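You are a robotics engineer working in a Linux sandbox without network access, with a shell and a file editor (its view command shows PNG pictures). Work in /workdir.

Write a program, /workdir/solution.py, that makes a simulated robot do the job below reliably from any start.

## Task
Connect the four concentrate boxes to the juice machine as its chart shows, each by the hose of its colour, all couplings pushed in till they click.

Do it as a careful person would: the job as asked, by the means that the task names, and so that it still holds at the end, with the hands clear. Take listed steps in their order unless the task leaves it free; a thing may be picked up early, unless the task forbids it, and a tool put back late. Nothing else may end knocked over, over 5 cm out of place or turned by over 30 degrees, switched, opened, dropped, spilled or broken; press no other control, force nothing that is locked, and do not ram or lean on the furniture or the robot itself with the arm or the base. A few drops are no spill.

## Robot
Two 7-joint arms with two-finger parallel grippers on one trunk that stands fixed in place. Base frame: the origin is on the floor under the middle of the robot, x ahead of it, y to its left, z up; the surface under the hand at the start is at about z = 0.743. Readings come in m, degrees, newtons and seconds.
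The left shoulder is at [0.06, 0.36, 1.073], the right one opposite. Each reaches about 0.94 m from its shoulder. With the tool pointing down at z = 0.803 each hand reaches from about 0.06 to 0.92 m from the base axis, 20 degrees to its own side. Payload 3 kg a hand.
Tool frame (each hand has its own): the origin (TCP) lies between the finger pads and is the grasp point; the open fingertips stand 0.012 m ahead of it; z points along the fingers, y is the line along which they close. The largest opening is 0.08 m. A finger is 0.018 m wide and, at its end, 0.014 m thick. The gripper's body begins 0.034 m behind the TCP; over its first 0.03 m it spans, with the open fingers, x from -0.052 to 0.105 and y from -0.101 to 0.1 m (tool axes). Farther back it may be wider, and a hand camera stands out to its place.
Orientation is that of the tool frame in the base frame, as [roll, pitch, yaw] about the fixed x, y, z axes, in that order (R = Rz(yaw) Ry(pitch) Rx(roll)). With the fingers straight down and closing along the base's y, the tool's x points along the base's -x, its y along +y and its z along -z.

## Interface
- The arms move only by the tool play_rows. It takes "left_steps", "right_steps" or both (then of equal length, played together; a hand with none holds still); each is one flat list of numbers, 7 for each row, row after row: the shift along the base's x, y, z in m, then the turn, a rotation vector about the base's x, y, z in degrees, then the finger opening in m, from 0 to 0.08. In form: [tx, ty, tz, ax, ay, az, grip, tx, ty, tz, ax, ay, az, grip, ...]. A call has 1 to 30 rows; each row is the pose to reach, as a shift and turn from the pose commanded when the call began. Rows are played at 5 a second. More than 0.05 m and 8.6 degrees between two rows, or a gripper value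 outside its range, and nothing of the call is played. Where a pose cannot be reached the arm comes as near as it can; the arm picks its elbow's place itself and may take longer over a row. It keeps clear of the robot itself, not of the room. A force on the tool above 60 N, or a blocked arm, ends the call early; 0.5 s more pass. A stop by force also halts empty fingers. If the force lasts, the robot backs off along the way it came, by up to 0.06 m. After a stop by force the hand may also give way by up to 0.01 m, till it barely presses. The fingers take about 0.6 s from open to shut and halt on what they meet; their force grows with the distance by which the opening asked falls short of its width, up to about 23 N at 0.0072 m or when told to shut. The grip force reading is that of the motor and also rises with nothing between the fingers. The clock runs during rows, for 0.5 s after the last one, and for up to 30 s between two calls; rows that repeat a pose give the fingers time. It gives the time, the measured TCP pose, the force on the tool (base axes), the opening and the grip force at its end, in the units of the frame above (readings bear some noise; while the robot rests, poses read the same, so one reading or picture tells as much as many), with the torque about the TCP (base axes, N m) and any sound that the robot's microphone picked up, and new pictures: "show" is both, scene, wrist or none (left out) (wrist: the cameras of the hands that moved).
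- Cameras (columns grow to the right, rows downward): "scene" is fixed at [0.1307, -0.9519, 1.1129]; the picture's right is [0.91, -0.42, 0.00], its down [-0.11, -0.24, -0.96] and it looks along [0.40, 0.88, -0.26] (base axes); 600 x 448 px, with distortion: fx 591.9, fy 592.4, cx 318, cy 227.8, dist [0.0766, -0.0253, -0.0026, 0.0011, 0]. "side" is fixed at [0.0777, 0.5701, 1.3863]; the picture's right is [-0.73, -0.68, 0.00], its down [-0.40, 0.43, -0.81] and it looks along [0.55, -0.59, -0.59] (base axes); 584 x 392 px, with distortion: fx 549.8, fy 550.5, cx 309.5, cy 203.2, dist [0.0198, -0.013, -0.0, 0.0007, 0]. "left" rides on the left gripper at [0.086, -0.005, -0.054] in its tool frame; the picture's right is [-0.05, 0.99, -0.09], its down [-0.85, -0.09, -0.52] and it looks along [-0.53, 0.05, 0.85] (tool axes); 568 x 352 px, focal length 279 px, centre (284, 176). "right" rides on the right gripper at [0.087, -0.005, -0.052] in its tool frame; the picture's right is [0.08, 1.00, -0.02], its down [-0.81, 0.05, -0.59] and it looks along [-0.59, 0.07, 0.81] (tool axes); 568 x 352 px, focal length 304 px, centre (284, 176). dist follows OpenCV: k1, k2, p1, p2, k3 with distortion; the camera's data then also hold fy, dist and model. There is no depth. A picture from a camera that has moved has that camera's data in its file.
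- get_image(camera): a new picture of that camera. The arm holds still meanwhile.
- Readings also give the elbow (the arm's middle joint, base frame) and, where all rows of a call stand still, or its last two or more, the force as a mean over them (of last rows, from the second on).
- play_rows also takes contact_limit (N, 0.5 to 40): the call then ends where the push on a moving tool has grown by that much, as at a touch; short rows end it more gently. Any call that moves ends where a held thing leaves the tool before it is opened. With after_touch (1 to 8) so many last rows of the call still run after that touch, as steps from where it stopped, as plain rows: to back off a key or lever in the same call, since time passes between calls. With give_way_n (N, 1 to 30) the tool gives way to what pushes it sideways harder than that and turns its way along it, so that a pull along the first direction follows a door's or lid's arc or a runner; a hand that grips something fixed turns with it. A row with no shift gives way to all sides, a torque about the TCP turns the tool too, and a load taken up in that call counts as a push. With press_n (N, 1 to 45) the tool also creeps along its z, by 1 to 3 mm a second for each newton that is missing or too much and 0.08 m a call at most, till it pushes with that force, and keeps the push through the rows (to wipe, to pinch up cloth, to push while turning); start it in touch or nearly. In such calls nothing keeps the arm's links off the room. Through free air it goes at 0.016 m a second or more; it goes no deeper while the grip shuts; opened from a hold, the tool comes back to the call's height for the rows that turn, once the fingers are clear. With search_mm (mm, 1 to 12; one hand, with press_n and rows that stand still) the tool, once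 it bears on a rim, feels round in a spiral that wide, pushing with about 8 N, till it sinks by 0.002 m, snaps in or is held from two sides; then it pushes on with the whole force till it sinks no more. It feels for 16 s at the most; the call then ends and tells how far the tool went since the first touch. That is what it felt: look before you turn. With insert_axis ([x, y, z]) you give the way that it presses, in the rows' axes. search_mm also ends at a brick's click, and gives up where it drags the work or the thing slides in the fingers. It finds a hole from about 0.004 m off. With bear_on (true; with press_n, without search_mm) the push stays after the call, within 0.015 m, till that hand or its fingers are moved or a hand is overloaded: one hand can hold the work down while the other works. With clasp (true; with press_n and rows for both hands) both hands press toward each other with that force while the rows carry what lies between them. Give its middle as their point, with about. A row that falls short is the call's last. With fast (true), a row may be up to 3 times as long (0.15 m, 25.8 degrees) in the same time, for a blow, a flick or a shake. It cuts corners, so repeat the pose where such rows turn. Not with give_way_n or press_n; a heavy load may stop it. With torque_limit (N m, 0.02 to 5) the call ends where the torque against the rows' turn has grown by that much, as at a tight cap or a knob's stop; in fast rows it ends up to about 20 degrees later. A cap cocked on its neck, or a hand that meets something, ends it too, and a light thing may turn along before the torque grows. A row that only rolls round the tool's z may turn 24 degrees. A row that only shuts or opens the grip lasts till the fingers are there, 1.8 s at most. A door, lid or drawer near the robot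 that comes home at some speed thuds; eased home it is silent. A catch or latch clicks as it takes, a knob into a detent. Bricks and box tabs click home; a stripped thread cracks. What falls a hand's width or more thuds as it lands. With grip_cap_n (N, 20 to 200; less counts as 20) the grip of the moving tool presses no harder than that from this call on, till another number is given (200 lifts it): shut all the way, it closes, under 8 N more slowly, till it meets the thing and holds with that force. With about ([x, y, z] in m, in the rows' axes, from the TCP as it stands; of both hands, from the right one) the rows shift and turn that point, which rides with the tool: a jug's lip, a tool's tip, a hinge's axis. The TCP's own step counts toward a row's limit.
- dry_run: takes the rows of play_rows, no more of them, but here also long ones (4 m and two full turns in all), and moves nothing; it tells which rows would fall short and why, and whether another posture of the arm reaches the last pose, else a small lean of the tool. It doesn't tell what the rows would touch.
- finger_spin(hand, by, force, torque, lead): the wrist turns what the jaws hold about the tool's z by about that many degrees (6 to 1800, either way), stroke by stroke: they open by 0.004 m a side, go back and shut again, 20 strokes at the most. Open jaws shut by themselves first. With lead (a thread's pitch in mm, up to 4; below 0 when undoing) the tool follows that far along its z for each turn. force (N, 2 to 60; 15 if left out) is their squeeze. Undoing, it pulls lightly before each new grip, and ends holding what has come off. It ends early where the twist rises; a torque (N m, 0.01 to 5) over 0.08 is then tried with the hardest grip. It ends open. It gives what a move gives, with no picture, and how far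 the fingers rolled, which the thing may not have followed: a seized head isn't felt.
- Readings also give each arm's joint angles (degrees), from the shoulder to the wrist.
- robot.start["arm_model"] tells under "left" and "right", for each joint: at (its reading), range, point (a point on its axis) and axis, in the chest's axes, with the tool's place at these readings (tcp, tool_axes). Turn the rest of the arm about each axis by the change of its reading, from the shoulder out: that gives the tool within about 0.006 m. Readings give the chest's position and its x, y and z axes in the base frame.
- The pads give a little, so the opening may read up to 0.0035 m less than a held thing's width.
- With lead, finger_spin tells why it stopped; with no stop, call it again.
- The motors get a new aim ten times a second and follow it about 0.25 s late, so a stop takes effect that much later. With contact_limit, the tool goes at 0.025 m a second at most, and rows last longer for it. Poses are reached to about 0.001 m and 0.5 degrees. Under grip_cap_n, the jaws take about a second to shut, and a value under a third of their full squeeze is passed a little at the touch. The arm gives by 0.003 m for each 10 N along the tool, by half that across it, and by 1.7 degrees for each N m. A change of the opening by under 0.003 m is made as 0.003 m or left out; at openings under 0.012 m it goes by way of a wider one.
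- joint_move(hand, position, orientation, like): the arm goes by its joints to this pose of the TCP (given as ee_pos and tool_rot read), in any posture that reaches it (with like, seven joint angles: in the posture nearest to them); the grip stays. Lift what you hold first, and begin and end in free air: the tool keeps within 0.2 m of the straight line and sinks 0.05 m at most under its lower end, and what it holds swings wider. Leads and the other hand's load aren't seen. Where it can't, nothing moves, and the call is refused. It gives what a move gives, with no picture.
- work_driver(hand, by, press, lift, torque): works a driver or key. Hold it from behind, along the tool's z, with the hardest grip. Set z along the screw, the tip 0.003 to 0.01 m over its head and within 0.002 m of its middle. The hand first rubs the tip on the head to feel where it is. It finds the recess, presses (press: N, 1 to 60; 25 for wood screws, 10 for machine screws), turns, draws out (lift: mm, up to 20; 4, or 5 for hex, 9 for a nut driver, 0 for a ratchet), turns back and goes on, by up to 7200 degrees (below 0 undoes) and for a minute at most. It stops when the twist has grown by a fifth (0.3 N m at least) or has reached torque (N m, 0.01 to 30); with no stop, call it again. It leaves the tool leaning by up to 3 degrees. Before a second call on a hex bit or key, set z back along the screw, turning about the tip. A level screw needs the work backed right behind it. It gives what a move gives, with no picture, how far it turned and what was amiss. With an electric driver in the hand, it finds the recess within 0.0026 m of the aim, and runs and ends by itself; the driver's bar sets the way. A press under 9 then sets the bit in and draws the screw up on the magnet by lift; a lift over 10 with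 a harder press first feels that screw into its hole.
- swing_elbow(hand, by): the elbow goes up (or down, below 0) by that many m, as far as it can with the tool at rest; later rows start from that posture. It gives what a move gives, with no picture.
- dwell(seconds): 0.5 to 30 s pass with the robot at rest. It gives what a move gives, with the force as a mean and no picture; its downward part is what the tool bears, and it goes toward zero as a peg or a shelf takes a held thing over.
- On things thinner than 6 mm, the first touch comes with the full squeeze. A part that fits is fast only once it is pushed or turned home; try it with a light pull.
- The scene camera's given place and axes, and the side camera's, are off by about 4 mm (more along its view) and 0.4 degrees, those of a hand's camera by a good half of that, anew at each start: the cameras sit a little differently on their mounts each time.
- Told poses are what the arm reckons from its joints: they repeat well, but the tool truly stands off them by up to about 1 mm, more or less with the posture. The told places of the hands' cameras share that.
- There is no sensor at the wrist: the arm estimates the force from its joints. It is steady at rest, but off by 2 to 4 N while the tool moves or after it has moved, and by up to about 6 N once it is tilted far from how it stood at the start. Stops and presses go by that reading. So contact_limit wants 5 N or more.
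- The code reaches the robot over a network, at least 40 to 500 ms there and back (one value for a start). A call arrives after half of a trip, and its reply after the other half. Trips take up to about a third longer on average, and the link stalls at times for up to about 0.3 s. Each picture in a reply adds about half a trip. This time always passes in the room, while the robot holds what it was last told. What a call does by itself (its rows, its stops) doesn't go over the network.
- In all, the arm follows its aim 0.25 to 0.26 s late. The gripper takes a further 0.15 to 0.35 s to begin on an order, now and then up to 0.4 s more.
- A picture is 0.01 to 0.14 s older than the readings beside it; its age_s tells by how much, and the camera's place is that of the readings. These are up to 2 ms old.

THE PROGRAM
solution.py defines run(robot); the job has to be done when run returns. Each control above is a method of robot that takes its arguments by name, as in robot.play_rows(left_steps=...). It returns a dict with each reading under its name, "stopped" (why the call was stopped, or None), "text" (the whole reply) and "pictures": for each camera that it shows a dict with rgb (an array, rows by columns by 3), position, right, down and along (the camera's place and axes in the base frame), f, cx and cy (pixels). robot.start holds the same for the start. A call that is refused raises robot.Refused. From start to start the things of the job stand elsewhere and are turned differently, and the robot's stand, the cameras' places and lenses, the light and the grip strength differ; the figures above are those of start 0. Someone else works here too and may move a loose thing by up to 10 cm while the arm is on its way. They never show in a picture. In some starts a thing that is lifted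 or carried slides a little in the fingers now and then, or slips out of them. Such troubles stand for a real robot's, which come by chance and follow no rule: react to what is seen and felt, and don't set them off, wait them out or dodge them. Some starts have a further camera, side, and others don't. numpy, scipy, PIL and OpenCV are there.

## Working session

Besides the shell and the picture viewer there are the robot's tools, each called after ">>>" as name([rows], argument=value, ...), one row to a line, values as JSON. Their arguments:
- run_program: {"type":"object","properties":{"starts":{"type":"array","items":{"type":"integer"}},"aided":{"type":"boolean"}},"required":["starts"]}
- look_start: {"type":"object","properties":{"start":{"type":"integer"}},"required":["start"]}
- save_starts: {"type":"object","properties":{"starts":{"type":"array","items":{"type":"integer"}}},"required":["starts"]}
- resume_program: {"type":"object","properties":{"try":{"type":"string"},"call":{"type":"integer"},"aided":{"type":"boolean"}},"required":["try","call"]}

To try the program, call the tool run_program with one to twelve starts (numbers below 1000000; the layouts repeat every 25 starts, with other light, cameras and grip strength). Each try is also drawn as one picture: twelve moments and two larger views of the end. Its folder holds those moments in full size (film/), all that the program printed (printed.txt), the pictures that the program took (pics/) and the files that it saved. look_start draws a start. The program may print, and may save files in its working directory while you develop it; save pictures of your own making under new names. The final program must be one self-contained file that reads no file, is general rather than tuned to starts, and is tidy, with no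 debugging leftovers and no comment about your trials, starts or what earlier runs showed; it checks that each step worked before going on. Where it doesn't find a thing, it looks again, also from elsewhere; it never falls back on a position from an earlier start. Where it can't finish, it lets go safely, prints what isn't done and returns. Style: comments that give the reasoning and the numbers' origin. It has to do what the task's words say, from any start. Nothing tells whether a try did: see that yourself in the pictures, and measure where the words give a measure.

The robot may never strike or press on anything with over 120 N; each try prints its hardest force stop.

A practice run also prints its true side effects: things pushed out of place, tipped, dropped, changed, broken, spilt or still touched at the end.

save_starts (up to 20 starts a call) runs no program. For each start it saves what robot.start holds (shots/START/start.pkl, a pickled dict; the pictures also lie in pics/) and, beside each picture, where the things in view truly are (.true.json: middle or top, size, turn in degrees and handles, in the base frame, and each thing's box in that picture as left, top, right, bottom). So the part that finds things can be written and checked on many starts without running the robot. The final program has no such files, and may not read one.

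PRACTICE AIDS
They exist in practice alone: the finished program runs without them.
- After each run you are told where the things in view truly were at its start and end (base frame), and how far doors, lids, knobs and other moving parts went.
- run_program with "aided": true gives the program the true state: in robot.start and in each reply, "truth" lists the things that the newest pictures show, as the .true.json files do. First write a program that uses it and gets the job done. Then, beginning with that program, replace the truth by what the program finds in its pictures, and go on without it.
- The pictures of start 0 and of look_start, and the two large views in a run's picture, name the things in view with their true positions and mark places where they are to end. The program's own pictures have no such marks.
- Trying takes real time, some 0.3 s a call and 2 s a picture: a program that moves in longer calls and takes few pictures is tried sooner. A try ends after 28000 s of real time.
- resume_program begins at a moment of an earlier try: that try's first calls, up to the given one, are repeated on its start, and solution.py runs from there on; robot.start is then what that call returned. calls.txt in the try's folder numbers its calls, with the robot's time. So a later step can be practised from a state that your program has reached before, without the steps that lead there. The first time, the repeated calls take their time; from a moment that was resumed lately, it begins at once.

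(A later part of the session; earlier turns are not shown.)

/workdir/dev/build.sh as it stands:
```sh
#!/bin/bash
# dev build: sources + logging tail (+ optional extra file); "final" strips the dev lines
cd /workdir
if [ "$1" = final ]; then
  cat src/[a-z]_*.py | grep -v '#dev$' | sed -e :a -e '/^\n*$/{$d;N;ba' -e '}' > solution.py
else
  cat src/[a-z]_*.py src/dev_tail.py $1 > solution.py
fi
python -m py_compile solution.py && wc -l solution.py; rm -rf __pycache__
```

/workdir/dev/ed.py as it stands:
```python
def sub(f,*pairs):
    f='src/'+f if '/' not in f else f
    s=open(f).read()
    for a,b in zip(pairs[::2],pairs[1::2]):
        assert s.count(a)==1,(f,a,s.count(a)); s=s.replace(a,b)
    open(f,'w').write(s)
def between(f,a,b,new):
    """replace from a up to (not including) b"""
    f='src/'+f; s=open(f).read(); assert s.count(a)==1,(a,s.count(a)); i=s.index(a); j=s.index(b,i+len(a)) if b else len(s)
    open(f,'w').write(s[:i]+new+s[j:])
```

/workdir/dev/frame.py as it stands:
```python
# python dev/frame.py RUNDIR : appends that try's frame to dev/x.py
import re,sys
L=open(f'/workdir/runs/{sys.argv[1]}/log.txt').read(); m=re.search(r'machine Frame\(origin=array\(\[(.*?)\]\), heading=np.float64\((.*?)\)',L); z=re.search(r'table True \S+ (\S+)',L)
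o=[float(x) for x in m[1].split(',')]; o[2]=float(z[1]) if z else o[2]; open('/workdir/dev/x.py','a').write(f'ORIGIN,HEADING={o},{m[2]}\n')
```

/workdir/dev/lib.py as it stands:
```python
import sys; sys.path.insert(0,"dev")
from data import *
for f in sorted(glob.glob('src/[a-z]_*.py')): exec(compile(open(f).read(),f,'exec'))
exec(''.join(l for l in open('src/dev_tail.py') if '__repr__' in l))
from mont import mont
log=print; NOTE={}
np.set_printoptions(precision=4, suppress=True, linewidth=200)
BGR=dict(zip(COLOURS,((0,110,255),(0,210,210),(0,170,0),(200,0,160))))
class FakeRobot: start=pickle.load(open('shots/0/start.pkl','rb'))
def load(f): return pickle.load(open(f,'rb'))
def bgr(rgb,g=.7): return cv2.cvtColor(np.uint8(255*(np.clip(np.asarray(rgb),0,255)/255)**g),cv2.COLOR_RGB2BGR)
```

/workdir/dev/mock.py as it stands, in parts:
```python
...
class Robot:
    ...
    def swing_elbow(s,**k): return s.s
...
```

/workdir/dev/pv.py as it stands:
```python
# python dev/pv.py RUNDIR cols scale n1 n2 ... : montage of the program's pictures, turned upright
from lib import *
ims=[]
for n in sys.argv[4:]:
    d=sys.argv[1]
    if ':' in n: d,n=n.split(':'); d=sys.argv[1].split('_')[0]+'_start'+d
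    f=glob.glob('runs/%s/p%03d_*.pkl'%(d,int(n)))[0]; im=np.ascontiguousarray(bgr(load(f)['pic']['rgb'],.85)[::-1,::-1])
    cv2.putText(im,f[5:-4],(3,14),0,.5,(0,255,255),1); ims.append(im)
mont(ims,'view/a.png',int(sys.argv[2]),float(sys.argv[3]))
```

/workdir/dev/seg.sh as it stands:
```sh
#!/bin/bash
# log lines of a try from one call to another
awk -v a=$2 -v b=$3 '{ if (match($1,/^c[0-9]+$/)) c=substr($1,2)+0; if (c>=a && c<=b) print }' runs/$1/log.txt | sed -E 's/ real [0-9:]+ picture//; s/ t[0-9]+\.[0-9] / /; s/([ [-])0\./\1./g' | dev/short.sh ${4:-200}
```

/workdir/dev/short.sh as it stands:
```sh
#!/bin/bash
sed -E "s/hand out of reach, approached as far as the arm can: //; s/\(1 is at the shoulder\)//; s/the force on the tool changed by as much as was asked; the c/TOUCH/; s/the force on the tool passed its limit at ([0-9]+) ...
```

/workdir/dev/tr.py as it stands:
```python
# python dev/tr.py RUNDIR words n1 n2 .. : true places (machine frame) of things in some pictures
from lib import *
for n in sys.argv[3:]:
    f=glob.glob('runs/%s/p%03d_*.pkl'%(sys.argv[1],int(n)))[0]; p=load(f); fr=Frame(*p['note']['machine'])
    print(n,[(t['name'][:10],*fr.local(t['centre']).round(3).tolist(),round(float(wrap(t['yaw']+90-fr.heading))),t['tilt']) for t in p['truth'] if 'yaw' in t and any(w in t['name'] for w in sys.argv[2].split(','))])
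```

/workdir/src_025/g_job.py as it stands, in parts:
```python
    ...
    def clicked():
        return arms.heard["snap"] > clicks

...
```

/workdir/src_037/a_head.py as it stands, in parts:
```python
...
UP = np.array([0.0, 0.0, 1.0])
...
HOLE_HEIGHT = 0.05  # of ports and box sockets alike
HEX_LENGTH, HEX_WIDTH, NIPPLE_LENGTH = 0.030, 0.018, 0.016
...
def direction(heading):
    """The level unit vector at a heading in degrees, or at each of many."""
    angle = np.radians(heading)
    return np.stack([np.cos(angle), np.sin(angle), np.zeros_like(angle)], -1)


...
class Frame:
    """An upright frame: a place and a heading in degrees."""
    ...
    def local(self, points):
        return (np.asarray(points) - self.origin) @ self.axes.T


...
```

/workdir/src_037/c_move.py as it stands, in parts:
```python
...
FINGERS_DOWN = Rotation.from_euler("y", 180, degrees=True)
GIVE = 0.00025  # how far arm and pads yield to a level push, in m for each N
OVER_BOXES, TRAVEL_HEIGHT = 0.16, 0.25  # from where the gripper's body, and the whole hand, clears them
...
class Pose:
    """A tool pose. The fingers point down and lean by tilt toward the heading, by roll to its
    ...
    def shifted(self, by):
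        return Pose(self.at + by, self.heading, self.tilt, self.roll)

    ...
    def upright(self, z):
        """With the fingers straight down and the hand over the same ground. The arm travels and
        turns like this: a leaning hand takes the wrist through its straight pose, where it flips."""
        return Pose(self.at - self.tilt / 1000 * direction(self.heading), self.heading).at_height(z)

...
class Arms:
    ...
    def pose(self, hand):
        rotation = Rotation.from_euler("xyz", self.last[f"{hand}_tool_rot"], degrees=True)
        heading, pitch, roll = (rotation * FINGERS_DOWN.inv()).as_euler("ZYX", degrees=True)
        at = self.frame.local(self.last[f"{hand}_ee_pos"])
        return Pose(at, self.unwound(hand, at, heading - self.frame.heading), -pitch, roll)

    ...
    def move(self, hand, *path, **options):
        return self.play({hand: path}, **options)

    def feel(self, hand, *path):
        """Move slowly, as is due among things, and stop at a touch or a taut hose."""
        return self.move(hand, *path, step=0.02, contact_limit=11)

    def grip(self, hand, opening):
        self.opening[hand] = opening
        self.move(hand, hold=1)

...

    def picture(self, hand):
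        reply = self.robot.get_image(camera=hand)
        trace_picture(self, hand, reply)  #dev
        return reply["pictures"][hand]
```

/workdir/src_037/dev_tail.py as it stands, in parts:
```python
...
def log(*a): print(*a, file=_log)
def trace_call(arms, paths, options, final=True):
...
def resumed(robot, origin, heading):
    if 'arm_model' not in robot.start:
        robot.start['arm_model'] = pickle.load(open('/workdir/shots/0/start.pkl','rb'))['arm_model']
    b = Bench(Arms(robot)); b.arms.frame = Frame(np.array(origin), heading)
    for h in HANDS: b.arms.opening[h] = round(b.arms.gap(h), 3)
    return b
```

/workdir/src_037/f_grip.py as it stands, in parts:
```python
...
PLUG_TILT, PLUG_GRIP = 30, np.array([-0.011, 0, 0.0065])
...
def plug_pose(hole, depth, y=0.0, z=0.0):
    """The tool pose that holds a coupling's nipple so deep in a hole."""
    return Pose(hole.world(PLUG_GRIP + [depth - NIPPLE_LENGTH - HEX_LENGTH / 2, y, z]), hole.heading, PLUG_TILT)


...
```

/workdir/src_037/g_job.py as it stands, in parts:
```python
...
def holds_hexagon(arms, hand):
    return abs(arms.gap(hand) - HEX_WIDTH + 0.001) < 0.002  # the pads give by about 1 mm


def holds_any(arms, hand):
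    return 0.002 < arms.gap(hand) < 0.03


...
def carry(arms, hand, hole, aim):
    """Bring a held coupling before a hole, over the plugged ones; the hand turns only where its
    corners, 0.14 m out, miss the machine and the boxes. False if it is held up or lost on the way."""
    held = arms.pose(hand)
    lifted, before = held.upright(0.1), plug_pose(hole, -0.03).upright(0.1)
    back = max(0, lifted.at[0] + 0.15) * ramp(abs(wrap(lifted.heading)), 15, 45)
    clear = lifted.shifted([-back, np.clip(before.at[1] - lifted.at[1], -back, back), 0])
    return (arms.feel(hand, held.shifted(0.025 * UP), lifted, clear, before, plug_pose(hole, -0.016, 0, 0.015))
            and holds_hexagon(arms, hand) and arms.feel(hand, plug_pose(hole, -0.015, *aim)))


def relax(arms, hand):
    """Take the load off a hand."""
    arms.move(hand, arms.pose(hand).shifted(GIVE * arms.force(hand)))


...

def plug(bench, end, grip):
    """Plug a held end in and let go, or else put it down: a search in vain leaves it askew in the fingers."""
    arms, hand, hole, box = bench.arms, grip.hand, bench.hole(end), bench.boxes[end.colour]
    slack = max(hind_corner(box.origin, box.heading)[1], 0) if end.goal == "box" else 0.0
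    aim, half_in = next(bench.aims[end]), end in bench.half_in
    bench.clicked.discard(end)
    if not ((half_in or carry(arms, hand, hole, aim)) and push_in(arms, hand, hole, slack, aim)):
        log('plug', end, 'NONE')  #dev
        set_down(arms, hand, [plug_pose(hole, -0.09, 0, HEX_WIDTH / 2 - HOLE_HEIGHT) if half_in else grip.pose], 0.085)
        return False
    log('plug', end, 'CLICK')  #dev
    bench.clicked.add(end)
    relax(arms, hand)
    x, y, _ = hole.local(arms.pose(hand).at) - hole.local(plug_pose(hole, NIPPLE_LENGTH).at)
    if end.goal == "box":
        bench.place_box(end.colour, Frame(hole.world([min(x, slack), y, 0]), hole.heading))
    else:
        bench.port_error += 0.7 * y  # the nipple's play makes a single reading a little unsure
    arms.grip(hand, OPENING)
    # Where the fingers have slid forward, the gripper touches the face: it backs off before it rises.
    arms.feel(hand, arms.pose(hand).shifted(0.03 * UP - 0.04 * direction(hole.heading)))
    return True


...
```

```bash
cd /workdir && python - <<'E'
import sys; sys.path.insert(0,'dev')
from ed import *
sub('c_move.py','GIVE = 0.00025  # how far arm and pads yield to a level push, in m for each N',
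 'GIVE, SIDE_GIVE = 0.00034, 0.00015  # how far a leaning hand yields to a level push, and aside; m per N',
 '''    def picture(self, hand):''','''    def settle_wrist(self, hand):
        """A leaning hand's wrist is nearly straight. If the forearm is rolled far as well, it locks and
        the hand strays from its rows. The roll is least where the elbow stands highest."""
        if abs(self.last[f"{hand}_joint angles"][4]) > 35:
            with contextlib.suppress(self.robot.Refused):
                self.last = self.robot.swing_elbow(hand=hand, by=0.03)
            log('NOTE elbow'); trace_call(self, {hand: []}, {})  #dev

    def picture(self, hand):''')
between('g_job.py','def relax(arms, hand):','def plug(bench, end, grip):','''def loaded(arms, hand, inward, force=0):
    """The pose to ask for so that a hand pushes inward with a force, and hardly at all aside."""
    felt = arms.force(hand)
    along = felt @ inward
    return arms.pose(hand).shifted(GIVE * (force + along) * inward + SIDE_GIVE * (felt - along * inward))


def press(arms, hand, heading, force, sway):
    """Press a held coupling on for a moment, swaying it about its nipple by some degrees in case it
    binds. The force is set by the arm's give, so the hand can't run on when the coupling yields;
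    it ends at 12 N, which the last 3 mm of the coupling's way take off."""
    inward, path = direction(heading), []
    for phase in np.linspace(0, 2 * np.pi, 14 if sway else 8)[1:]:
        at = loaded(arms, hand, inward, 12 + (force - 12) * min(1, 1.5 * np.sin(phase / 2))).at
        path.append(Pose(at, heading + sway * np.sin(2 * phase), PLUG_TILT + sway * np.sin(phase)))
    nipple = (0.033 * inward - PLUG_GRIP[2] * UP) @ arms.frame.axes
    arms.move(hand, *path, about=list(nipple))


def push_in(arms, hand, hole, slack, aim):
    """Feel for a hole with the held coupling and push it in; a box may first slide back by its
    slack. True once it has clicked."""
    clicks, inward = arms.heard["snap"], direction(hole.heading)

    def is_pending():
        return arms.heard["snap"] == clicks and holds_any(arms, hand)

    def depth():
        return (arms.pose(hand).at - plug_pose(hole, 0).at) @ inward

    def note():  #dev
        log('  depth', hole.local(arms.pose(hand).at) - hole.local(plug_pose(hole, 0).at), arms.heard["snap"] > clicks, 'slack %.4f' % slack)  #dev

    def press_on(*forces, sway=0.0):
        for force in forces:
            if is_pending() and depth() < slack + 2 * NIPPLE_LENGTH:
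                press(arms, hand, hole.heading, force, sway)
                note()  #dev

    def go_to(goal, **options):
        arms.move(hand, arms.pose(hand).shifted((goal - depth()) * inward), step=0.003, **options)

    def regrip(goal):
        if is_pending():
            arms.picture(hand); log('NOTE regrip')  #dev
            arms.move(hand, loaded(arms, hand, inward))
            arms.grip(hand, 0.026)
            go_to(goal, contact_limit=7)
            arms.grip(hand, 0)

    arms.move(hand, plug_pose(hole, slack + 0.02, *aim), step=0.003, contact_limit=7)
    # The face may be 7 mm from where it was seen, so the depth alone proves little.
    likely, surely, inside = min(depth() + 0.007, 0.009), slack + 0.011, depth()
    for force in (24, 28):  # the first search may only slide a box home against the rail
        if is_pending() and depth() < surely:
            arms.move(hand, hold=11, press_n=18, search_mm=6, insert_axis=list(inward @ arms.frame.axes))
            note()  #dev
            inside = depth()
        press_on(force)
    if depth() > likely:
        press_on(32, 36)
        press_on(30, 34, 37, 40, sway=2.5)
        # The coupling may have slid back between the fingers: push it from behind its hexagon.
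        regrip(inside - 0.023)
        press_on(28, 32, 36)
        press_on(32, 36, 40, sway=2.5)
        regrip(inside - 0.004)
    if arms.heard["snap"] == clicks:
        arms.picture(hand)  #dev
        arms.move(hand, loaded(arms, hand, inward))
        go_to(-0.015)
    return arms.heard["snap"] > clicks


''')
sub('g_job.py','''    relax(arms, hand)
    x, y, _''','''    if np.linalg.norm(arms.force(hand)) > 8:  # or the hand would spring forward as it opens
        arms.move(hand, loaded(arms, hand, direction(hole.heading)))
    x, y, _''',
'''    return (arms.feel(hand, held.shifted(0.025 * UP), lifted, clear, before, plug_pose(hole, -0.016, 0, 0.015))
            and holds_hexagon(arms, hand) and arms.feel(hand, plug_pose(hole, -0.015, *aim)))''',
'''    if not arms.feel(hand, held.shifted(0.025 * UP), lifted, clear, before, plug_pose(hole, -0.016, 0, 0.015)):
        return False
    arms.settle_wrist(hand)
    return holds_hexagon(arms, hand) and arms.feel(hand, plug_pose(hole, -0.015, *aim))''')
E
cat > dev/x.py <<'E'
def run(robot):
    b = resumed(robot, ORIGIN, HEADING); arms = b.arms; hand = 'right'; arms.opening[hand] = 0
    hole = Frame(np.array([-.003, -.430, HOLE_HEIGHT]), 0)
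    arms.settle_wrist(hand); print(arms.last['text'][:300])
    arms.feel(hand, plug_pose(hole, -0.015, 0, .0005))
    print(push_in(arms, hand, hole, .002, (0, .0005)))
E
python dev/frame.py 037_start514; dev/build.sh dev/x.py
```

```text
1573 solution.py
```

>>> resume_program(try="037_start514", call=333, aided=true)

```text
start 514: the program ran to its end; ended at 1323 s after 9 calls; force stops 2, the hardest at 60 N; side effects: ju pineapple box is still touched; ju pineapple b is still touched; picture: runs/042_start514/film.png
truly, at the start (base frame, m): orange hose middle [0.573, -0.003, 0.74]; orange coupling middle [0.517, 0.278, 0.742], turned 150.0 degrees; orange coupling middle [0.605, -0.288, 0.743], turned -93.0 degrees; green hose middle [0.426, -0.214, 0.74]; green coupling middle [0.399, 0.07, 0.742], turned 11.0 degrees; green coupling middle [0.498, -0.488, 0.742], turned -164.0 degrees; purple hose middle [0.599, -0.185, 0.738]; purple coupling middle [0.628, 0.097, 0.742], turned 150.0 degrees; purple coupling middle [0.61, -0.465, 0.742], turned -175.0 degrees; yellow hose middle [0.418, -0.028, 0.74]; yellow coupling middle [0.445, 0.253, 0.742], turned -8.0 degrees; yellow coupling middle [0.478, -0.298, 0.742], turned -155.0 degrees; apple concentrate box middle [0.722, 0.143, 0.828], turned -76.0 degrees; grape concentrate box middle [0.721, -0.323, 0.828], turned -108.0 degrees; orange concentrate box middle [0.703, 0.389, 0.828], turned -64.0 degrees; pineapple concentrate box middle [0.717, -0.486, 0.828], turned -120.0 degrees
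truly, at the end (base frame, m): orange hose middle [0.566, 0.143, 0.757]; orange coupling middle [0.68, 0.341, 0.783], turned 26.0 degrees; orange coupling middle [0.671, -0.048, 0.783], turned -109.0 degrees; green hose middle [0.546, -0.055, 0.76]; green coupling middle [0.67, 0.129, 0.783], turned 15.0 degrees; green coupling middle [0.668, -0.164, 0.783], turned 162.0 degrees; purple hose middle [0.546, -0.164, 0.755]; purple coupling middle [0.673, 0.009, 0.783], turned 37.0 degrees; purple coupling middle [0.665, -0.332, 0.783], turned -133.0 degrees; yellow hose middle [0.516, -0.304, 0.756]; yellow coupling middle [0.502, -0.026, 0.743], turned 176.0 degrees; yellow coupling middle [0.66, -0.503, 0.783], turned 88.0 degrees; pineapple concentrate box middle [0.754, -0.505, 0.828], turned -91.0 degrees; grape concentrate box middle [0.758, -0.334, 0.828], turned -91.0 degrees; hopper middle [0.628, -0.917, 0.814], turned -91.0 degrees; hopper holder middle [0.628, -0.917, 0.745], turned -91.0 degrees
clock: 1283.5
left_ee_pos: [0.4002, 0.5498, 1.2003]
left_tool_rot: [-180.0, -0.1, 178.9]
left_force: [0.1, 0.2, -0.3]
left_torque: [0.02, -0.04, -0.01]
left_finger_gap: 0.0799
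left_grasp_force: 0.1
left_joint angles: [7.6, -35.7, -27.8, 129.3, -15.9, 83.6, -14.8]
left_elbow: [-0.0589, 0.4152, 1.372]
True
```

```bash
cd /workdir && dev/seg.sh 042_start514 0 60 170
```

```text
NOTE elbow
 c1 r [-.0607 -.4302 .0719] 0 30 0 F [.2,1.5,-.1] g .0175 J 28 23 -16 -43 ['IN 9 -7']
 c2 r [-.0606 -.4301 .0572] 0 30 0 F [-.3,3.9,.7] g .0175 J 28 22 -17 -44 {cl11} ['IN 9 -7']
 c3 r [-.0403 -.4293 .0566] 0 30 0 F [.3,3.1,-.9] g .0175 J 25 23 -15 -43 {cl7} TOUCH ['IN 9 -7']
 c4 r [-.0342 -.4267 .0583] -0 27 -0 F [-2.3,2.3,.3] g .0175 J 17 26 -9 -41 {pr18,se6} SANK; the comm ['went: [.0063,.0023,.0019]','IN 9 -6']
 depth [.0108 .0033 .0018] False slack .0020
 c5 r [-.0336 -.4269 .0564] -0 30 0 F [-10.2,1.9,1.0] g .0175 J 24 24 -14 -42 ['IN 9 -7']
 depth [ .0114 .0031 -.0001] False slack .0020
 c6 r [-.0312 -.4263 .0575] 1 30 -2 F [-9.1,2.0,.2] g .0175 J 20 24 -14 -41 {pr18,se6} ['went: [.0024,.0005,.001]','IN 7 -8']
 depth [.0138 .0037 .001 ] False slack .0020
 c7 r [-.0311 -.4263 .0573] 0 30 -1 F [-9.1,.4,-1.3] g .0175 J 22 23 -14 -41 ['IN 8 -8']
 depth [.0139 .0037 .0008] False slack .0020
 c8 r [-.0301 -.4266 .0574] 0 30 0 F [-9.9,1.1,-1.8] g .0175 J 23 22 -14 -41 ['IN 8 -8']
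 depth [.0149 .0034 .0009] False slack .0020
 c9 r [-.0278 -.4262 .0568] -0 31 0 F [-5.7,3.6,-.5] g .0175 J 24 21 -15 -41 ['heard: snap','IN 7 -8']
 depth [.0172 .0038 .0003] True slack .0020
```

```bash
cd /workdir && dev/build.sh >/dev/null; python dev/top.py 037_start406 0 17 3; dev/seg.sh 037_start406 344 358 170
```

```text
 c344 p063_right
socket .95 [((-.0015),(-.001))]
GRIP right (-.192 -.105 .0155 h-42 t30)
 c345 r [-.2151 -.0839 .2501] -42 -0 0 F [.6,-.6,.7] g .0335 J 18 0 49 75 
 c345 l [-.3357 .5476 .4555] 0 0 -0 F [2.6,.2,.0] g .0797 J -35 -21 85 -8 
 c346 r [-.1926 -.105 .0402] -42 30 0 F [1.4,-.8,.9] g .0335 J -31 -39 20 117 {cl11} 
 c347 r [-.1914 -.1048 .0164] -42 30 0 F [2.0,-2.2,.7] g .0335 J -39 -22 14 107 {cl7} 
 c348 r [-.1914 -.1049 .0163] -42 30 0 F [1.8,-2.3,.6] g .0177 J -39 -22 14 107 ['IN 9 -6']
 c349 r [-.1827 -.1926 .099 ] -30 0 0 F [.7,-.7,.9] g .0177 J -16 9 27 43 {cl11} TOUCH ['IN 8 -5']
plug yellow/box NONE
 c350 r [-.214 -.085 .1005] -42 -1 0 F [-.3,-1.8,.5] g .0177 J -14 10 29 66 {cl11} ['IN 9 -5']
 c351 r [-.1917 -.1043 .0405] -42 30 -0 F [1.3,-1.7,1.0] g .0177 J -42 -18 16 103 {cl11} ['IN 8 -6']
 c352 r [-.1922 -.1042 .018 ] -42 30 0 F [2.2,-.4,1.4] g .0177 J -41 -11 13 99 {cl7} ['IN 8 -6']
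 c353 r [-.1922 -.1043 .0181] -42 30 0 F [2.2,-.3,1.6] g .0335 J -41 -11 13 99 
 c354 r [-.2146 -.0849 .3096] -42 -0 0 F [.4,-.7,.6] g .0335 J -15 0 58 75 {cl11} 
 c355 l [-.2625 .2752 .4726] 0 17 0 F [.7,.1,.3] g .0797 J -10 -12 64 20 
 c355 r [-.262 -.2632 .4746] -0 17 -0 F [1.4,-1.0,.8] g .08 J -21 -23 68 33 
 c356 p064_left
 c357 p065_right
boxes .93 h85 .075 .424 1 | .92 h137 .077 .309 1 | .96 h328 -.119 -.285 49 | .92 h102 .079 -.455 -3
 c358 l [-.2809 .2745 .4387] 0 -7 -0 F [1.5,.1,-.7] g .0797 J -14 -3 85 16 
 c358 r [-.2816 -.2665 .4362] 0 -7 0 F [1.0,.0,-.3] g .08 J -27 -10 86 25 
 untwist right [-27.2 -10.3]
```

View /workdir/view/a.png

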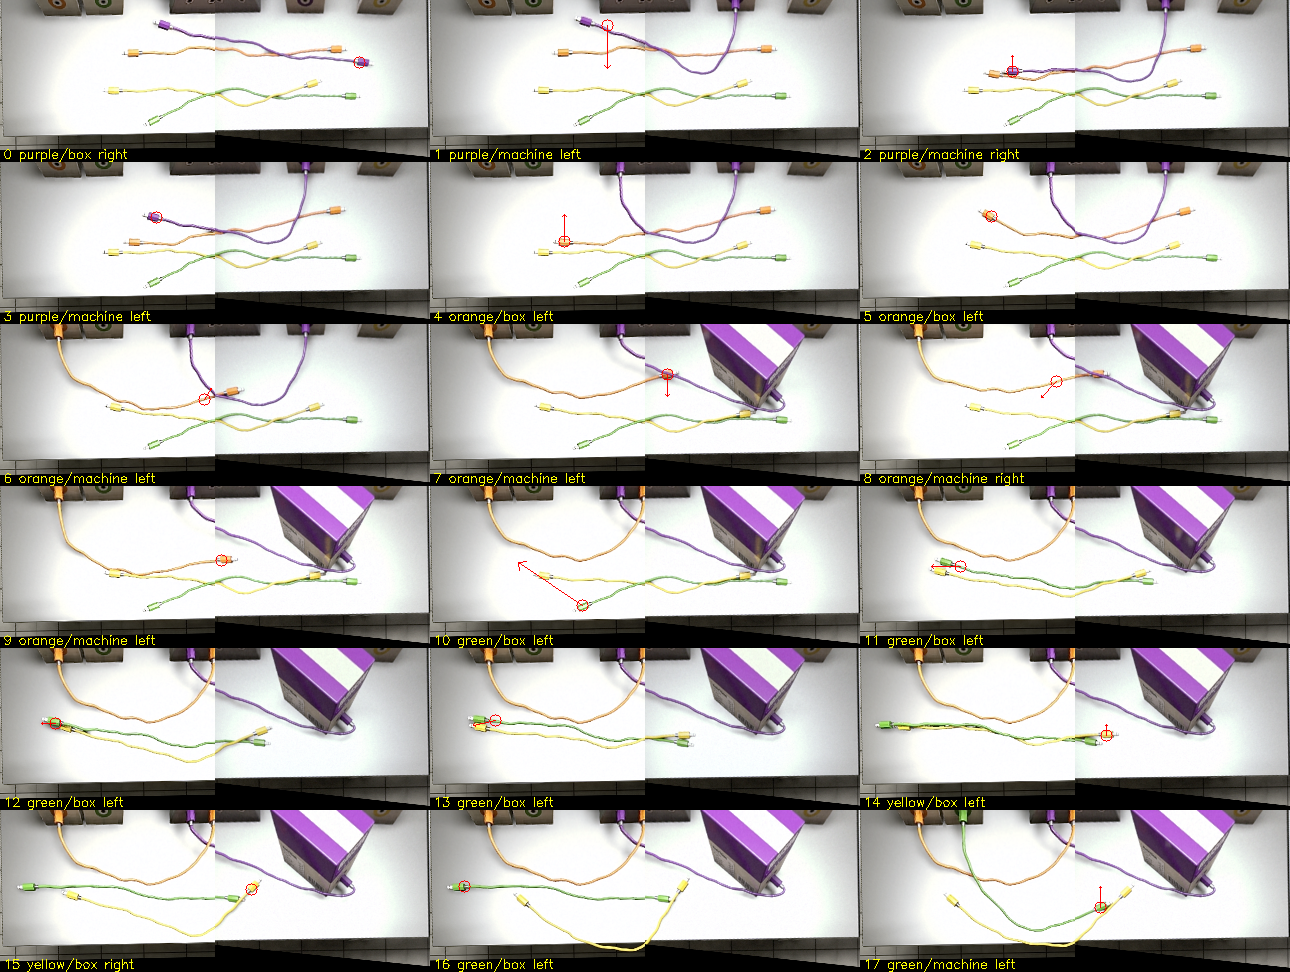

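```bash
cd /workdir && dev/seg.sh 037_start406 204 222 170; ls runs/037_start406/film | head -20; python dev/pv.py 037_start406 3 0.75 38 39 40
```

```text
 c204 p034_right
 filled .00 .76* .00 .00 .00 .00 .89* .32*
couplings yellow ['0.90 -.202 .274 75','0.87 -.202 -.280 -75','0.54 -.244 .032 90']
couplings green ['0.89 -.236 -.384 -90','0.74 -.308 .168 120','0.53 -.242 -.344 90']
couplings orange ['0.88 -.156 -.050 -75','0.52 -.030 .428 0','0.51 -.182 .010 -90']
 hold 1.22 + 1.98 at 8 skew 0 of 52
 hold 1.25 + 1.81 at 0 skew 0 of 52
NEXT orange/machine left (-.156 -.050 .0202 h-75 t5) -> (-.111 -.050 .0202 h-36 t5)
 c205 l [-.1571 -.0452 .2503] -75 -0 -0 F [1.6,.5,-.4] g .08 J 9 -4 58 -34 
 c205 r [-.3168 -.551 .4555] 0 -0 0 F [.9,-.9,.3] g .08 J -38 -25 87 -3 
 c206 p035_left
closer orange/machine ['0.92 -.161 -.049 -78']
 hold 1.25 + 1.91 at 0 skew 0 of 52
 hold 1.36 + 1.45 at 8 skew 20 of 52
GRIP left (-.181 .028 .0132 h-52 t5) -> (-.151 .008 .0132 h-66 t5)
 c207 l [-.1839 .0325 .2492] -52 -0 0 F [2.5,-.4,-.1] g .0459 J 5 -1 53 -17 
 c207 r [-.3166 -.551 .4551] 0 -0 0 F [.5,-.1,.7] g .08 J -38 -25 87 -3 
 c208 l [-.1804 .0276 .0391] -52 5 -0 F [4.8,-1.9,1.3] g .0459 J 4 -2 21 -18 {cl11} 
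 c209 l [-.1805 .0285 .0129] -52 5 -0 F [.5,-1.4,1.0] g .0459 J 4 -2 18 -18 {cl7} 
 c210 l [-.1807 .0286 .0129] -52 5 -0 F [.5,-1.3,1.1] g .0056 J 4 -2 18 -18 
 c211 l [-.1523 .0126 .1135] -66 -0 0 F [1.5,.2,-2.0] g .0056 J 6 -5 39 -29 {cl11} 
 c212 l [-.1508 .0082 .0381] -66 5 -0 F [1.8,.1,-.3] g .0056 J 7 -4 26 -31 {cl11} 
 c213 l [-.1506 .0079 .0152] -66 5 0 F [1.8,-.8,.3] g .0056 J 7 -4 24 -31 {cl7} 
 c214 l [-.1507 .0079 .0152] -66 5 -0 F [1.4,-1.5,.1] g .0459 J 7 -4 24 -31 
 c215 l [-.1528 .0123 .3093] -66 0 0 F [2.5,.3,-1.2] g .0462 J 9 -2 62 -31 {cl11} 
 c216 l [-.28 .2744 .4369] 0 -7 -0 F [2.9,.0,-1.2] g .08 J -3 0 85 11 
 c216 r [-.2811 -.2665 .4367] -0 -7 -0 F [1.1,-.9,-.2] g .08 J -19 -6 85 22 
 c217 p036_left
 c218 p037_right
 filled .00 .77* .00 .00 .00 .00 .89* 1.00*
couplings yellow ['0.88 -.200 .276 75','0.88 -.220 -.280 -75','0.54 -.250 -.014 75']
couplings green ['0.90 -.236 -.384 -90','0.74 -.306 .170 105','0.54 -.242 -.344 90']
couplings orange ['0.74 -.110 -.064 -75','0.51 -.116 -.022 -60','0.51 -.172 .116 -90']
 rake 3.52 left (-.086 -.064 .0148 h0 t12) rake -> (-.126 -.064 .0148 h0 t12)
 hold 1.23 + 1.01 at 0 skew 0 of 52
NEXT orange/machine left (-.110 -.064 .0154 h-75 t30) -> (-.170 -.064 .0154 h-86 t30)
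 c219 l [-.1183 -.0337 .2503] -75 0 0 F [2.2,-.1,1.3] g .08 J 8 -4 60 -37 
 c219 r [-.3161 -.5518 .4556] 0 -0 0 F [1.5,-.2,1.3] g .08 J -39 -25 87 -3 
 c220 p038_left
closer orange/machine ['0.68 -.112 -.064 -75']
 hold 1.44 + 1.10 at 0 skew -20 of 52
GRIP left (-.112 -.064 .0132 h-95 t5) -> (-.172 -.064 .0132 h-116 t5)
 c221 l [-.1114 -.0597 .2505] -95 -0 -0 F [1.5,-2.1,.2] g .0459 J 11 -6 63 -54 
 c221 r [-.3163 -.5517 .4557] 0 -0 0 F [1.3,-.4,1.0] g .08 J -39 -25 87 -3 
 c222 l [-.1127 -.0636 .0379] -95 5 0 F [2.2,-1.0,.8] g .0459 J 12 -8 37 -55 {cl11} 
00_0s.png
01_56s.png
02_120s.png
03_186s.png
04_271s.png
05_393s.png
06_540s.png
07_765s.png
08_1067s.png
09_1247s.png
10_1466s.png
11_1669s.png
```

View /workdir/view/a.png

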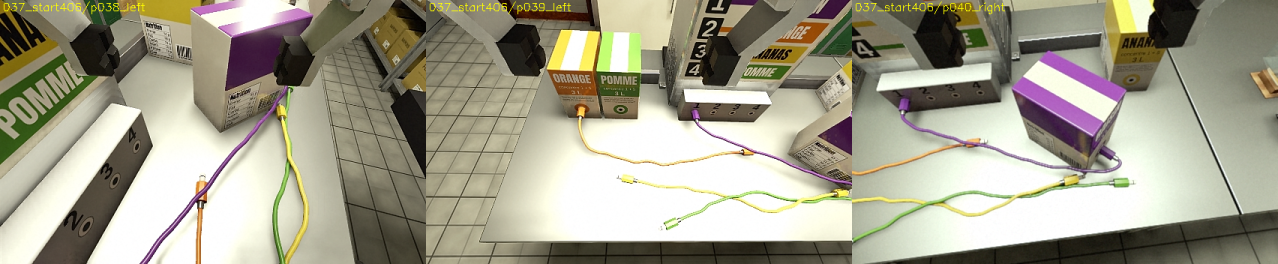

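```bash
cd /workdir && python dev/tr.py 037_start406 "grape,purple coup" 20 23 26 30 34 35 37; sed -n '204,218p' runs/037_start406/calls.txt | tr '\n' ';'; python dev/pv.py 037_start406 3 0.75 34 35 37; python -c "
from PIL import Image
a=Image.open('/workdir/view/a.png'); b=Image.open('/workdir/runs/037_start406/film/07_765s.png'); print(b.size); b=b.resize((b.width*350//b.height,350))
c=Image.new('RGB',(a.width,a.height+350)); c.paste(a,(0,0)); c.paste(b,(0,a.height)); c.save('/workdir/view/a.png')"
```

```text
20 [('purple cou', -0.168, 0.176, 0.008, -88, 90), ('purple cou', -0.01, -0.253, 0.049, 4, 90)]
23 [('purple cou', -0.123, 0.175, 0.008, -104, 90), ('purple cou', -0.01, -0.254, 0.049, -14, 90)]
26 [('purple cou', -0.016, 0.087, 0.049, -157, 90), ('purple cou', -0.01, -0.254, 0.049, -30, 90)]
30 [('purple cou', -0.016, 0.087, 0.049, -165, 90), ('purple cou', -0.01, -0.254, 0.049, -31, 90)]
34 [('purple cou', -0.016, 0.087, 0.049, 178, 90), ('purple cou', -0.01, -0.254, 0.049, -33, 90)]
35 [('purple cou', -0.016, 0.087, 0.049, 178, 90), ('purple cou', -0.01, -0.254, 0.049, -33, 90), ('grape conc', 0.082, -0.253, 0.094, 0, 0)]
37 [('purple cou', -0.017, 0.086, 0.049, 178, 90), ('purple cou', -0.183, -0.355, 0.049, -15, 91), ('grape conc', -0.122, -0.285, 0.094, 49, 0)]
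204 757.6 s get_image;205 765.0 s play_rows;206 765.3 s get_image;207 769.2 s play_rows;208 778.5 s play_rows;209 781.3 s play_rows;210 782.9 s play_rows;211 789.4 s play_rows;212 793.2 s play_rows;213 795.7 s play_rows;214 797.8 s play_rows;215 810.5 s play_rows;216 813.9 s play_rows;217 814.2 s get_image;218 814.6 s get_image;(640, 400)
```

View /workdir/view/a.png

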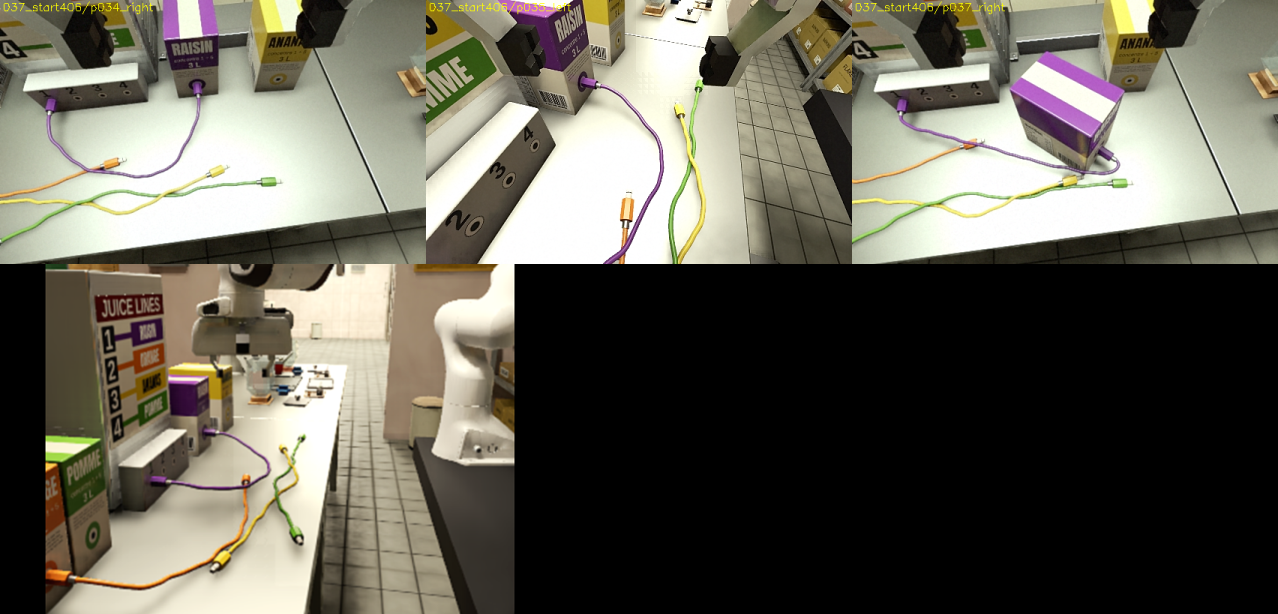

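```bash
cd /workdir && cat > dev/x.py <<'E'
def show(arms, tag):
    l = arms.last
    print(tag, l['clock'], [(t['name'][:9], arms.frame.local(t['centre']).round(3).tolist(), t.get('yaw'), t.get('tilt')) for t in l.get('truth') or [] if t['name'].startswith(('purple', 'grape'))], [x for x in l['text'].split('\n') if 'heard' in x])
def run(robot):
    b = resumed(robot, ORIGIN, HEADING); arms = b.arms
    show(arms, 'start')
    for z in (.1, .17, .24, .31):
        arms.feel('left', arms.pose('left').upright(z)); show(arms, z)
E
python dev/frame.py 037_start406; dev/build.sh dev/x.py; grep -n "heard" runs/037_start406/log.txt | grep -v snap | cut -c1-200
```

```text
1575 solution.py
```

>>> resume_program(try="037_start406", call=214, aided=true)

```text
start 406: the program ran to its end; ended at 813 s after 4 calls; force stops 1, the hardest at 60 N; side effects: ju grape box tipped; ju grape box was pushed out of place; picture: runs/043_start406/film.png
truly, at the start (base frame, m): orange hose middle [0.613, -0.057, 0.749]; orange coupling middle [0.613, 0.229, 0.753], turned 172.0 degrees; orange coupling middle [0.613, -0.343, 0.753], turned 141.0 degrees; green hose middle [0.483, -0.097, 0.751]; green coupling middle [0.424, 0.175, 0.753], turned -13.0 degrees; green coupling middle [0.481, -0.382, 0.753], turned 158.0 degrees; purple hose middle [0.623, -0.136, 0.751]; purple coupling middle [0.69, 0.142, 0.753], turned 157.0 degrees; purple coupling middle [0.575, -0.418, 0.753], turned 2.0 degrees; yellow hose middle [0.494, 0.002, 0.75]; yellow coupling middle [0.51, 0.285, 0.753], turned -2.0 degrees; yellow coupling middle [0.518, -0.274, 0.754], turned -74.0 degrees; apple concentrate box middle [0.746, 0.27, 0.839], turned -64.0 degrees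; grape concentrate box middle [0.746, -0.248, 0.839], turned -99.0 degrees; orange concentrate box middle [0.753, 0.471, 0.839], turned -29.0 degrees; pineapple concentrate box middle [0.783, -0.461, 0.839], turned -122.0 degrees
truly, at the end (base frame, m): orange hose middle [0.592, 0.208, 0.758]; orange coupling middle [0.711, 0.415, 0.794], turned 77.0 degrees; orange coupling middle [0.614, -0.067, 0.753], turned -167.0 degrees; green hose middle [0.48, -0.1, 0.751]; green coupling middle [0.424, 0.175, 0.753], turned -158.0 degrees; green coupling middle [0.481, -0.385, 0.753], turned 175.0 degrees; purple hose middle [0.635, -0.099, 0.882]; purple coupling middle [0.712, 0.084, 0.794], turned 87.0 degrees; purple coupling middle [0.751, -0.264, 0.922], turned 2.0 degrees; yellow hose middle [0.492, -0.003, 0.75]; yellow coupling middle [0.53, 0.278, 0.753], turned 167.0 degrees; yellow coupling middle [0.519, -0.28, 0.754], turned -72.0 degrees; grape concentrate box middle [0.831, -0.261, 0.858], turned -87.0 degrees; apple concentrate box middle [0.804, 0.303, 0.839], turned -90.0 degrees
start 797.8 [('purple ho', [-0.123, -0.099, 0.022], None, None), ('purple co', [-0.016, 0.087, 0.049], 86.0, 90), ('purple co', [-0.01, -0.254, 0.049], -123.0, 90), ('grape con', [0.082, -0.253, 0.094], -91.0, 0)] []
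0.1 802.1 [('purple ho', [-0.083, -0.091, 0.163], None, None), ('purple co', [-0.016, 0.087, 0.049], 86.0, 90), ('purple co', [0.029, -0.261, 0.177], 2.0, 27), ('grape con', [0.109, -0.256, 0.113], -87.0, 65)] []
0.17 805.7 [('purple ho', [-0.089, -0.097, 0.137], None, None), ('purple co', [-0.016, 0.087, 0.049], 87.0, 90), ('purple co', [0.03, -0.26, 0.177], 2.0, 27), ('grape con', [0.109, -0.256, 0.113], -87.0, 65)] []
0.24 809.3 [('purple ho', [-0.089, -0.097, 0.137], None, None), ('purple co', [-0.016, 0.087, 0.049], 87.0, 90), ('purple co', [0.03, -0.26, 0.177], 2.0, 27), ('grape con', [0.109, -0.256, 0.113], -87.0, 65)] []
0.31 813.0 [('purple ho', [-0.089, -0.097, 0.137], None, None), ('purple co', [-0.016, 0.087, 0.049], 87.0, 90), ('purple co', [0.03, -0.26, 0.177], 2.0, 27), ('grape con', [0.109, -0.256, 0.113], -87.0, 65)] []
```

```bash
cd /workdir && dev/build.sh >/dev/null; cat > dev/t28.py <<'E'
# jumps of boxes between pictures that no push explains
from lib import *
import re
for d in sorted(sum((glob.glob('runs/%s_*'%r) for r in sys.argv[1:]),[])):
    last={}; ctx=[]; c=0
    for l in open(d+'/log.txt'):
        if l.startswith(('plan','GRIP','NEXT','plug')): ctx.append(' '.join(l.split()[:3 if l.startswith('plug') else 2])+('>' if '->' in l and l.startswith('GRIP') else ''))
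        m=re.search(r'c(\d+) real \S+ picture (p\d+_\w+)',l)
        if not m: continue
        try: p=load(f'{d}/{m[2]}.pkl')
        except Exception: continue
        for t in p['truth'] or []:
            if 'concentrate' in t['name']:
                n=t['name'][:5]; col={'grape':'purple','apple':'green','orang':'orange','pinea':'yellow'}[n]
                if n in last:
                    t0,i,c0,k0=last[n]; dd=np.linalg.norm(np.subtract(t['centre'],t0['centre']))
                    if (dd>.02 or abs(t['tilt']-t0['tilt'])>3) and not any(x.startswith('plan') for x in ctx[i:]):
                        print(d[5:],n,'c%s-%s'%(c0,m[1]),'t%d-%d'%(k0,p['state']['clock']),'%.3f'%dd,t0['yaw'],t['yaw'],t['tilt'],ctx[i:][-4:])
                last[n]=(t,len(ctx),m[1],p['state']['clock'])
E
python dev/t28.py 019 021 023 025 026 034 037 2>&1 | cut -c1-200
```

```text
019_start208 grape c170-182 t505-541 0.021 -88.0 -78.0 0 ['plug purple/machine CLICK', 'NEXT yellow/box']
019_start224 pinea c260-271 t771-784 0.027 -87.0 -90.0 0 []
019_start224 pinea c271-372 t784-1086 0.027 -90.0 -87.0 0 ['GRIP right', 'plug green/box CLICK', 'NEXT green/machine', 'GRIP left']
019_start315 pinea c239-251 t683-715 0.188 -92.0 -113.0 90 ['GRIP right>']
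026_start406 grape c145-158 t524-582 0.036 -90.0 -98.0 61 ['GRIP right>', 'NEXT purple/box']
026_start415 pinea c216-232 t792-857 0.029 -81.0 -95.0 0 ['GRIP right>', 'NEXT purple/box']
026_start509 grape c71-83 t249-306 0.017 -93.0 -95.0 8 ['GRIP right']
026_start509 grape c83-98 t306-351 0.016 -95.0 -94.0 0 ['plug purple/box NONE', 'NEXT purple/box']
026_start509 grape c149-160 t492-540 0.007 -95.0 -95.0 5 ['GRIP right']
026_start509 grape c160-166 t540-549 0.007 -95.0 -94.0 0 []
026_start509 grape c187-198 t595-641 0.013 -94.0 -95.0 8 ['GRIP right']
026_start509 grape c198-203 t641-648 0.012 -95.0 -95.0 0 []
034_start416 apple c358-395 t1432-1590 0.023 -96.0 -62.0 0 ['plug green/box CLICK', 'NEXT purple/box', 'GRIP right>', 'NEXT green/box']
034_start503 apple c1230-1256 t3899-3998 0.022 -89.0 -88.0 0 ['plug green/box NONE', 'NEXT green/machine', 'GRIP left']
034_start507 pinea c691-706 t2232-2284 0.037 -92.0 -98.0 0 ['GRIP right>', 'NEXT yellow/box']
034_start617 grape c107-163 t417-636 0.032 -86.0 -83.0 0 ['NEXT purple/machine', 'GRIP right', 'plug purple/machine CLICK', 'NEXT yellow/box']
037_start406 grape c206-217 t765-813 0.207 -91.0 -42.0 0 ['GRIP left>']
037_start514 pinea c327-344 t1248-1320 0.038 -90.0 -90.0 0 ['GRIP right']
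037_start514 pinea c344-354 t1320-1346 0.021 -90.0 -98.0 0 []
037_start612 pinea c310-325 t1135-1189 0.027 -95.0 -109.0 0 ['GRIP right>', 'NEXT green/machine']
```

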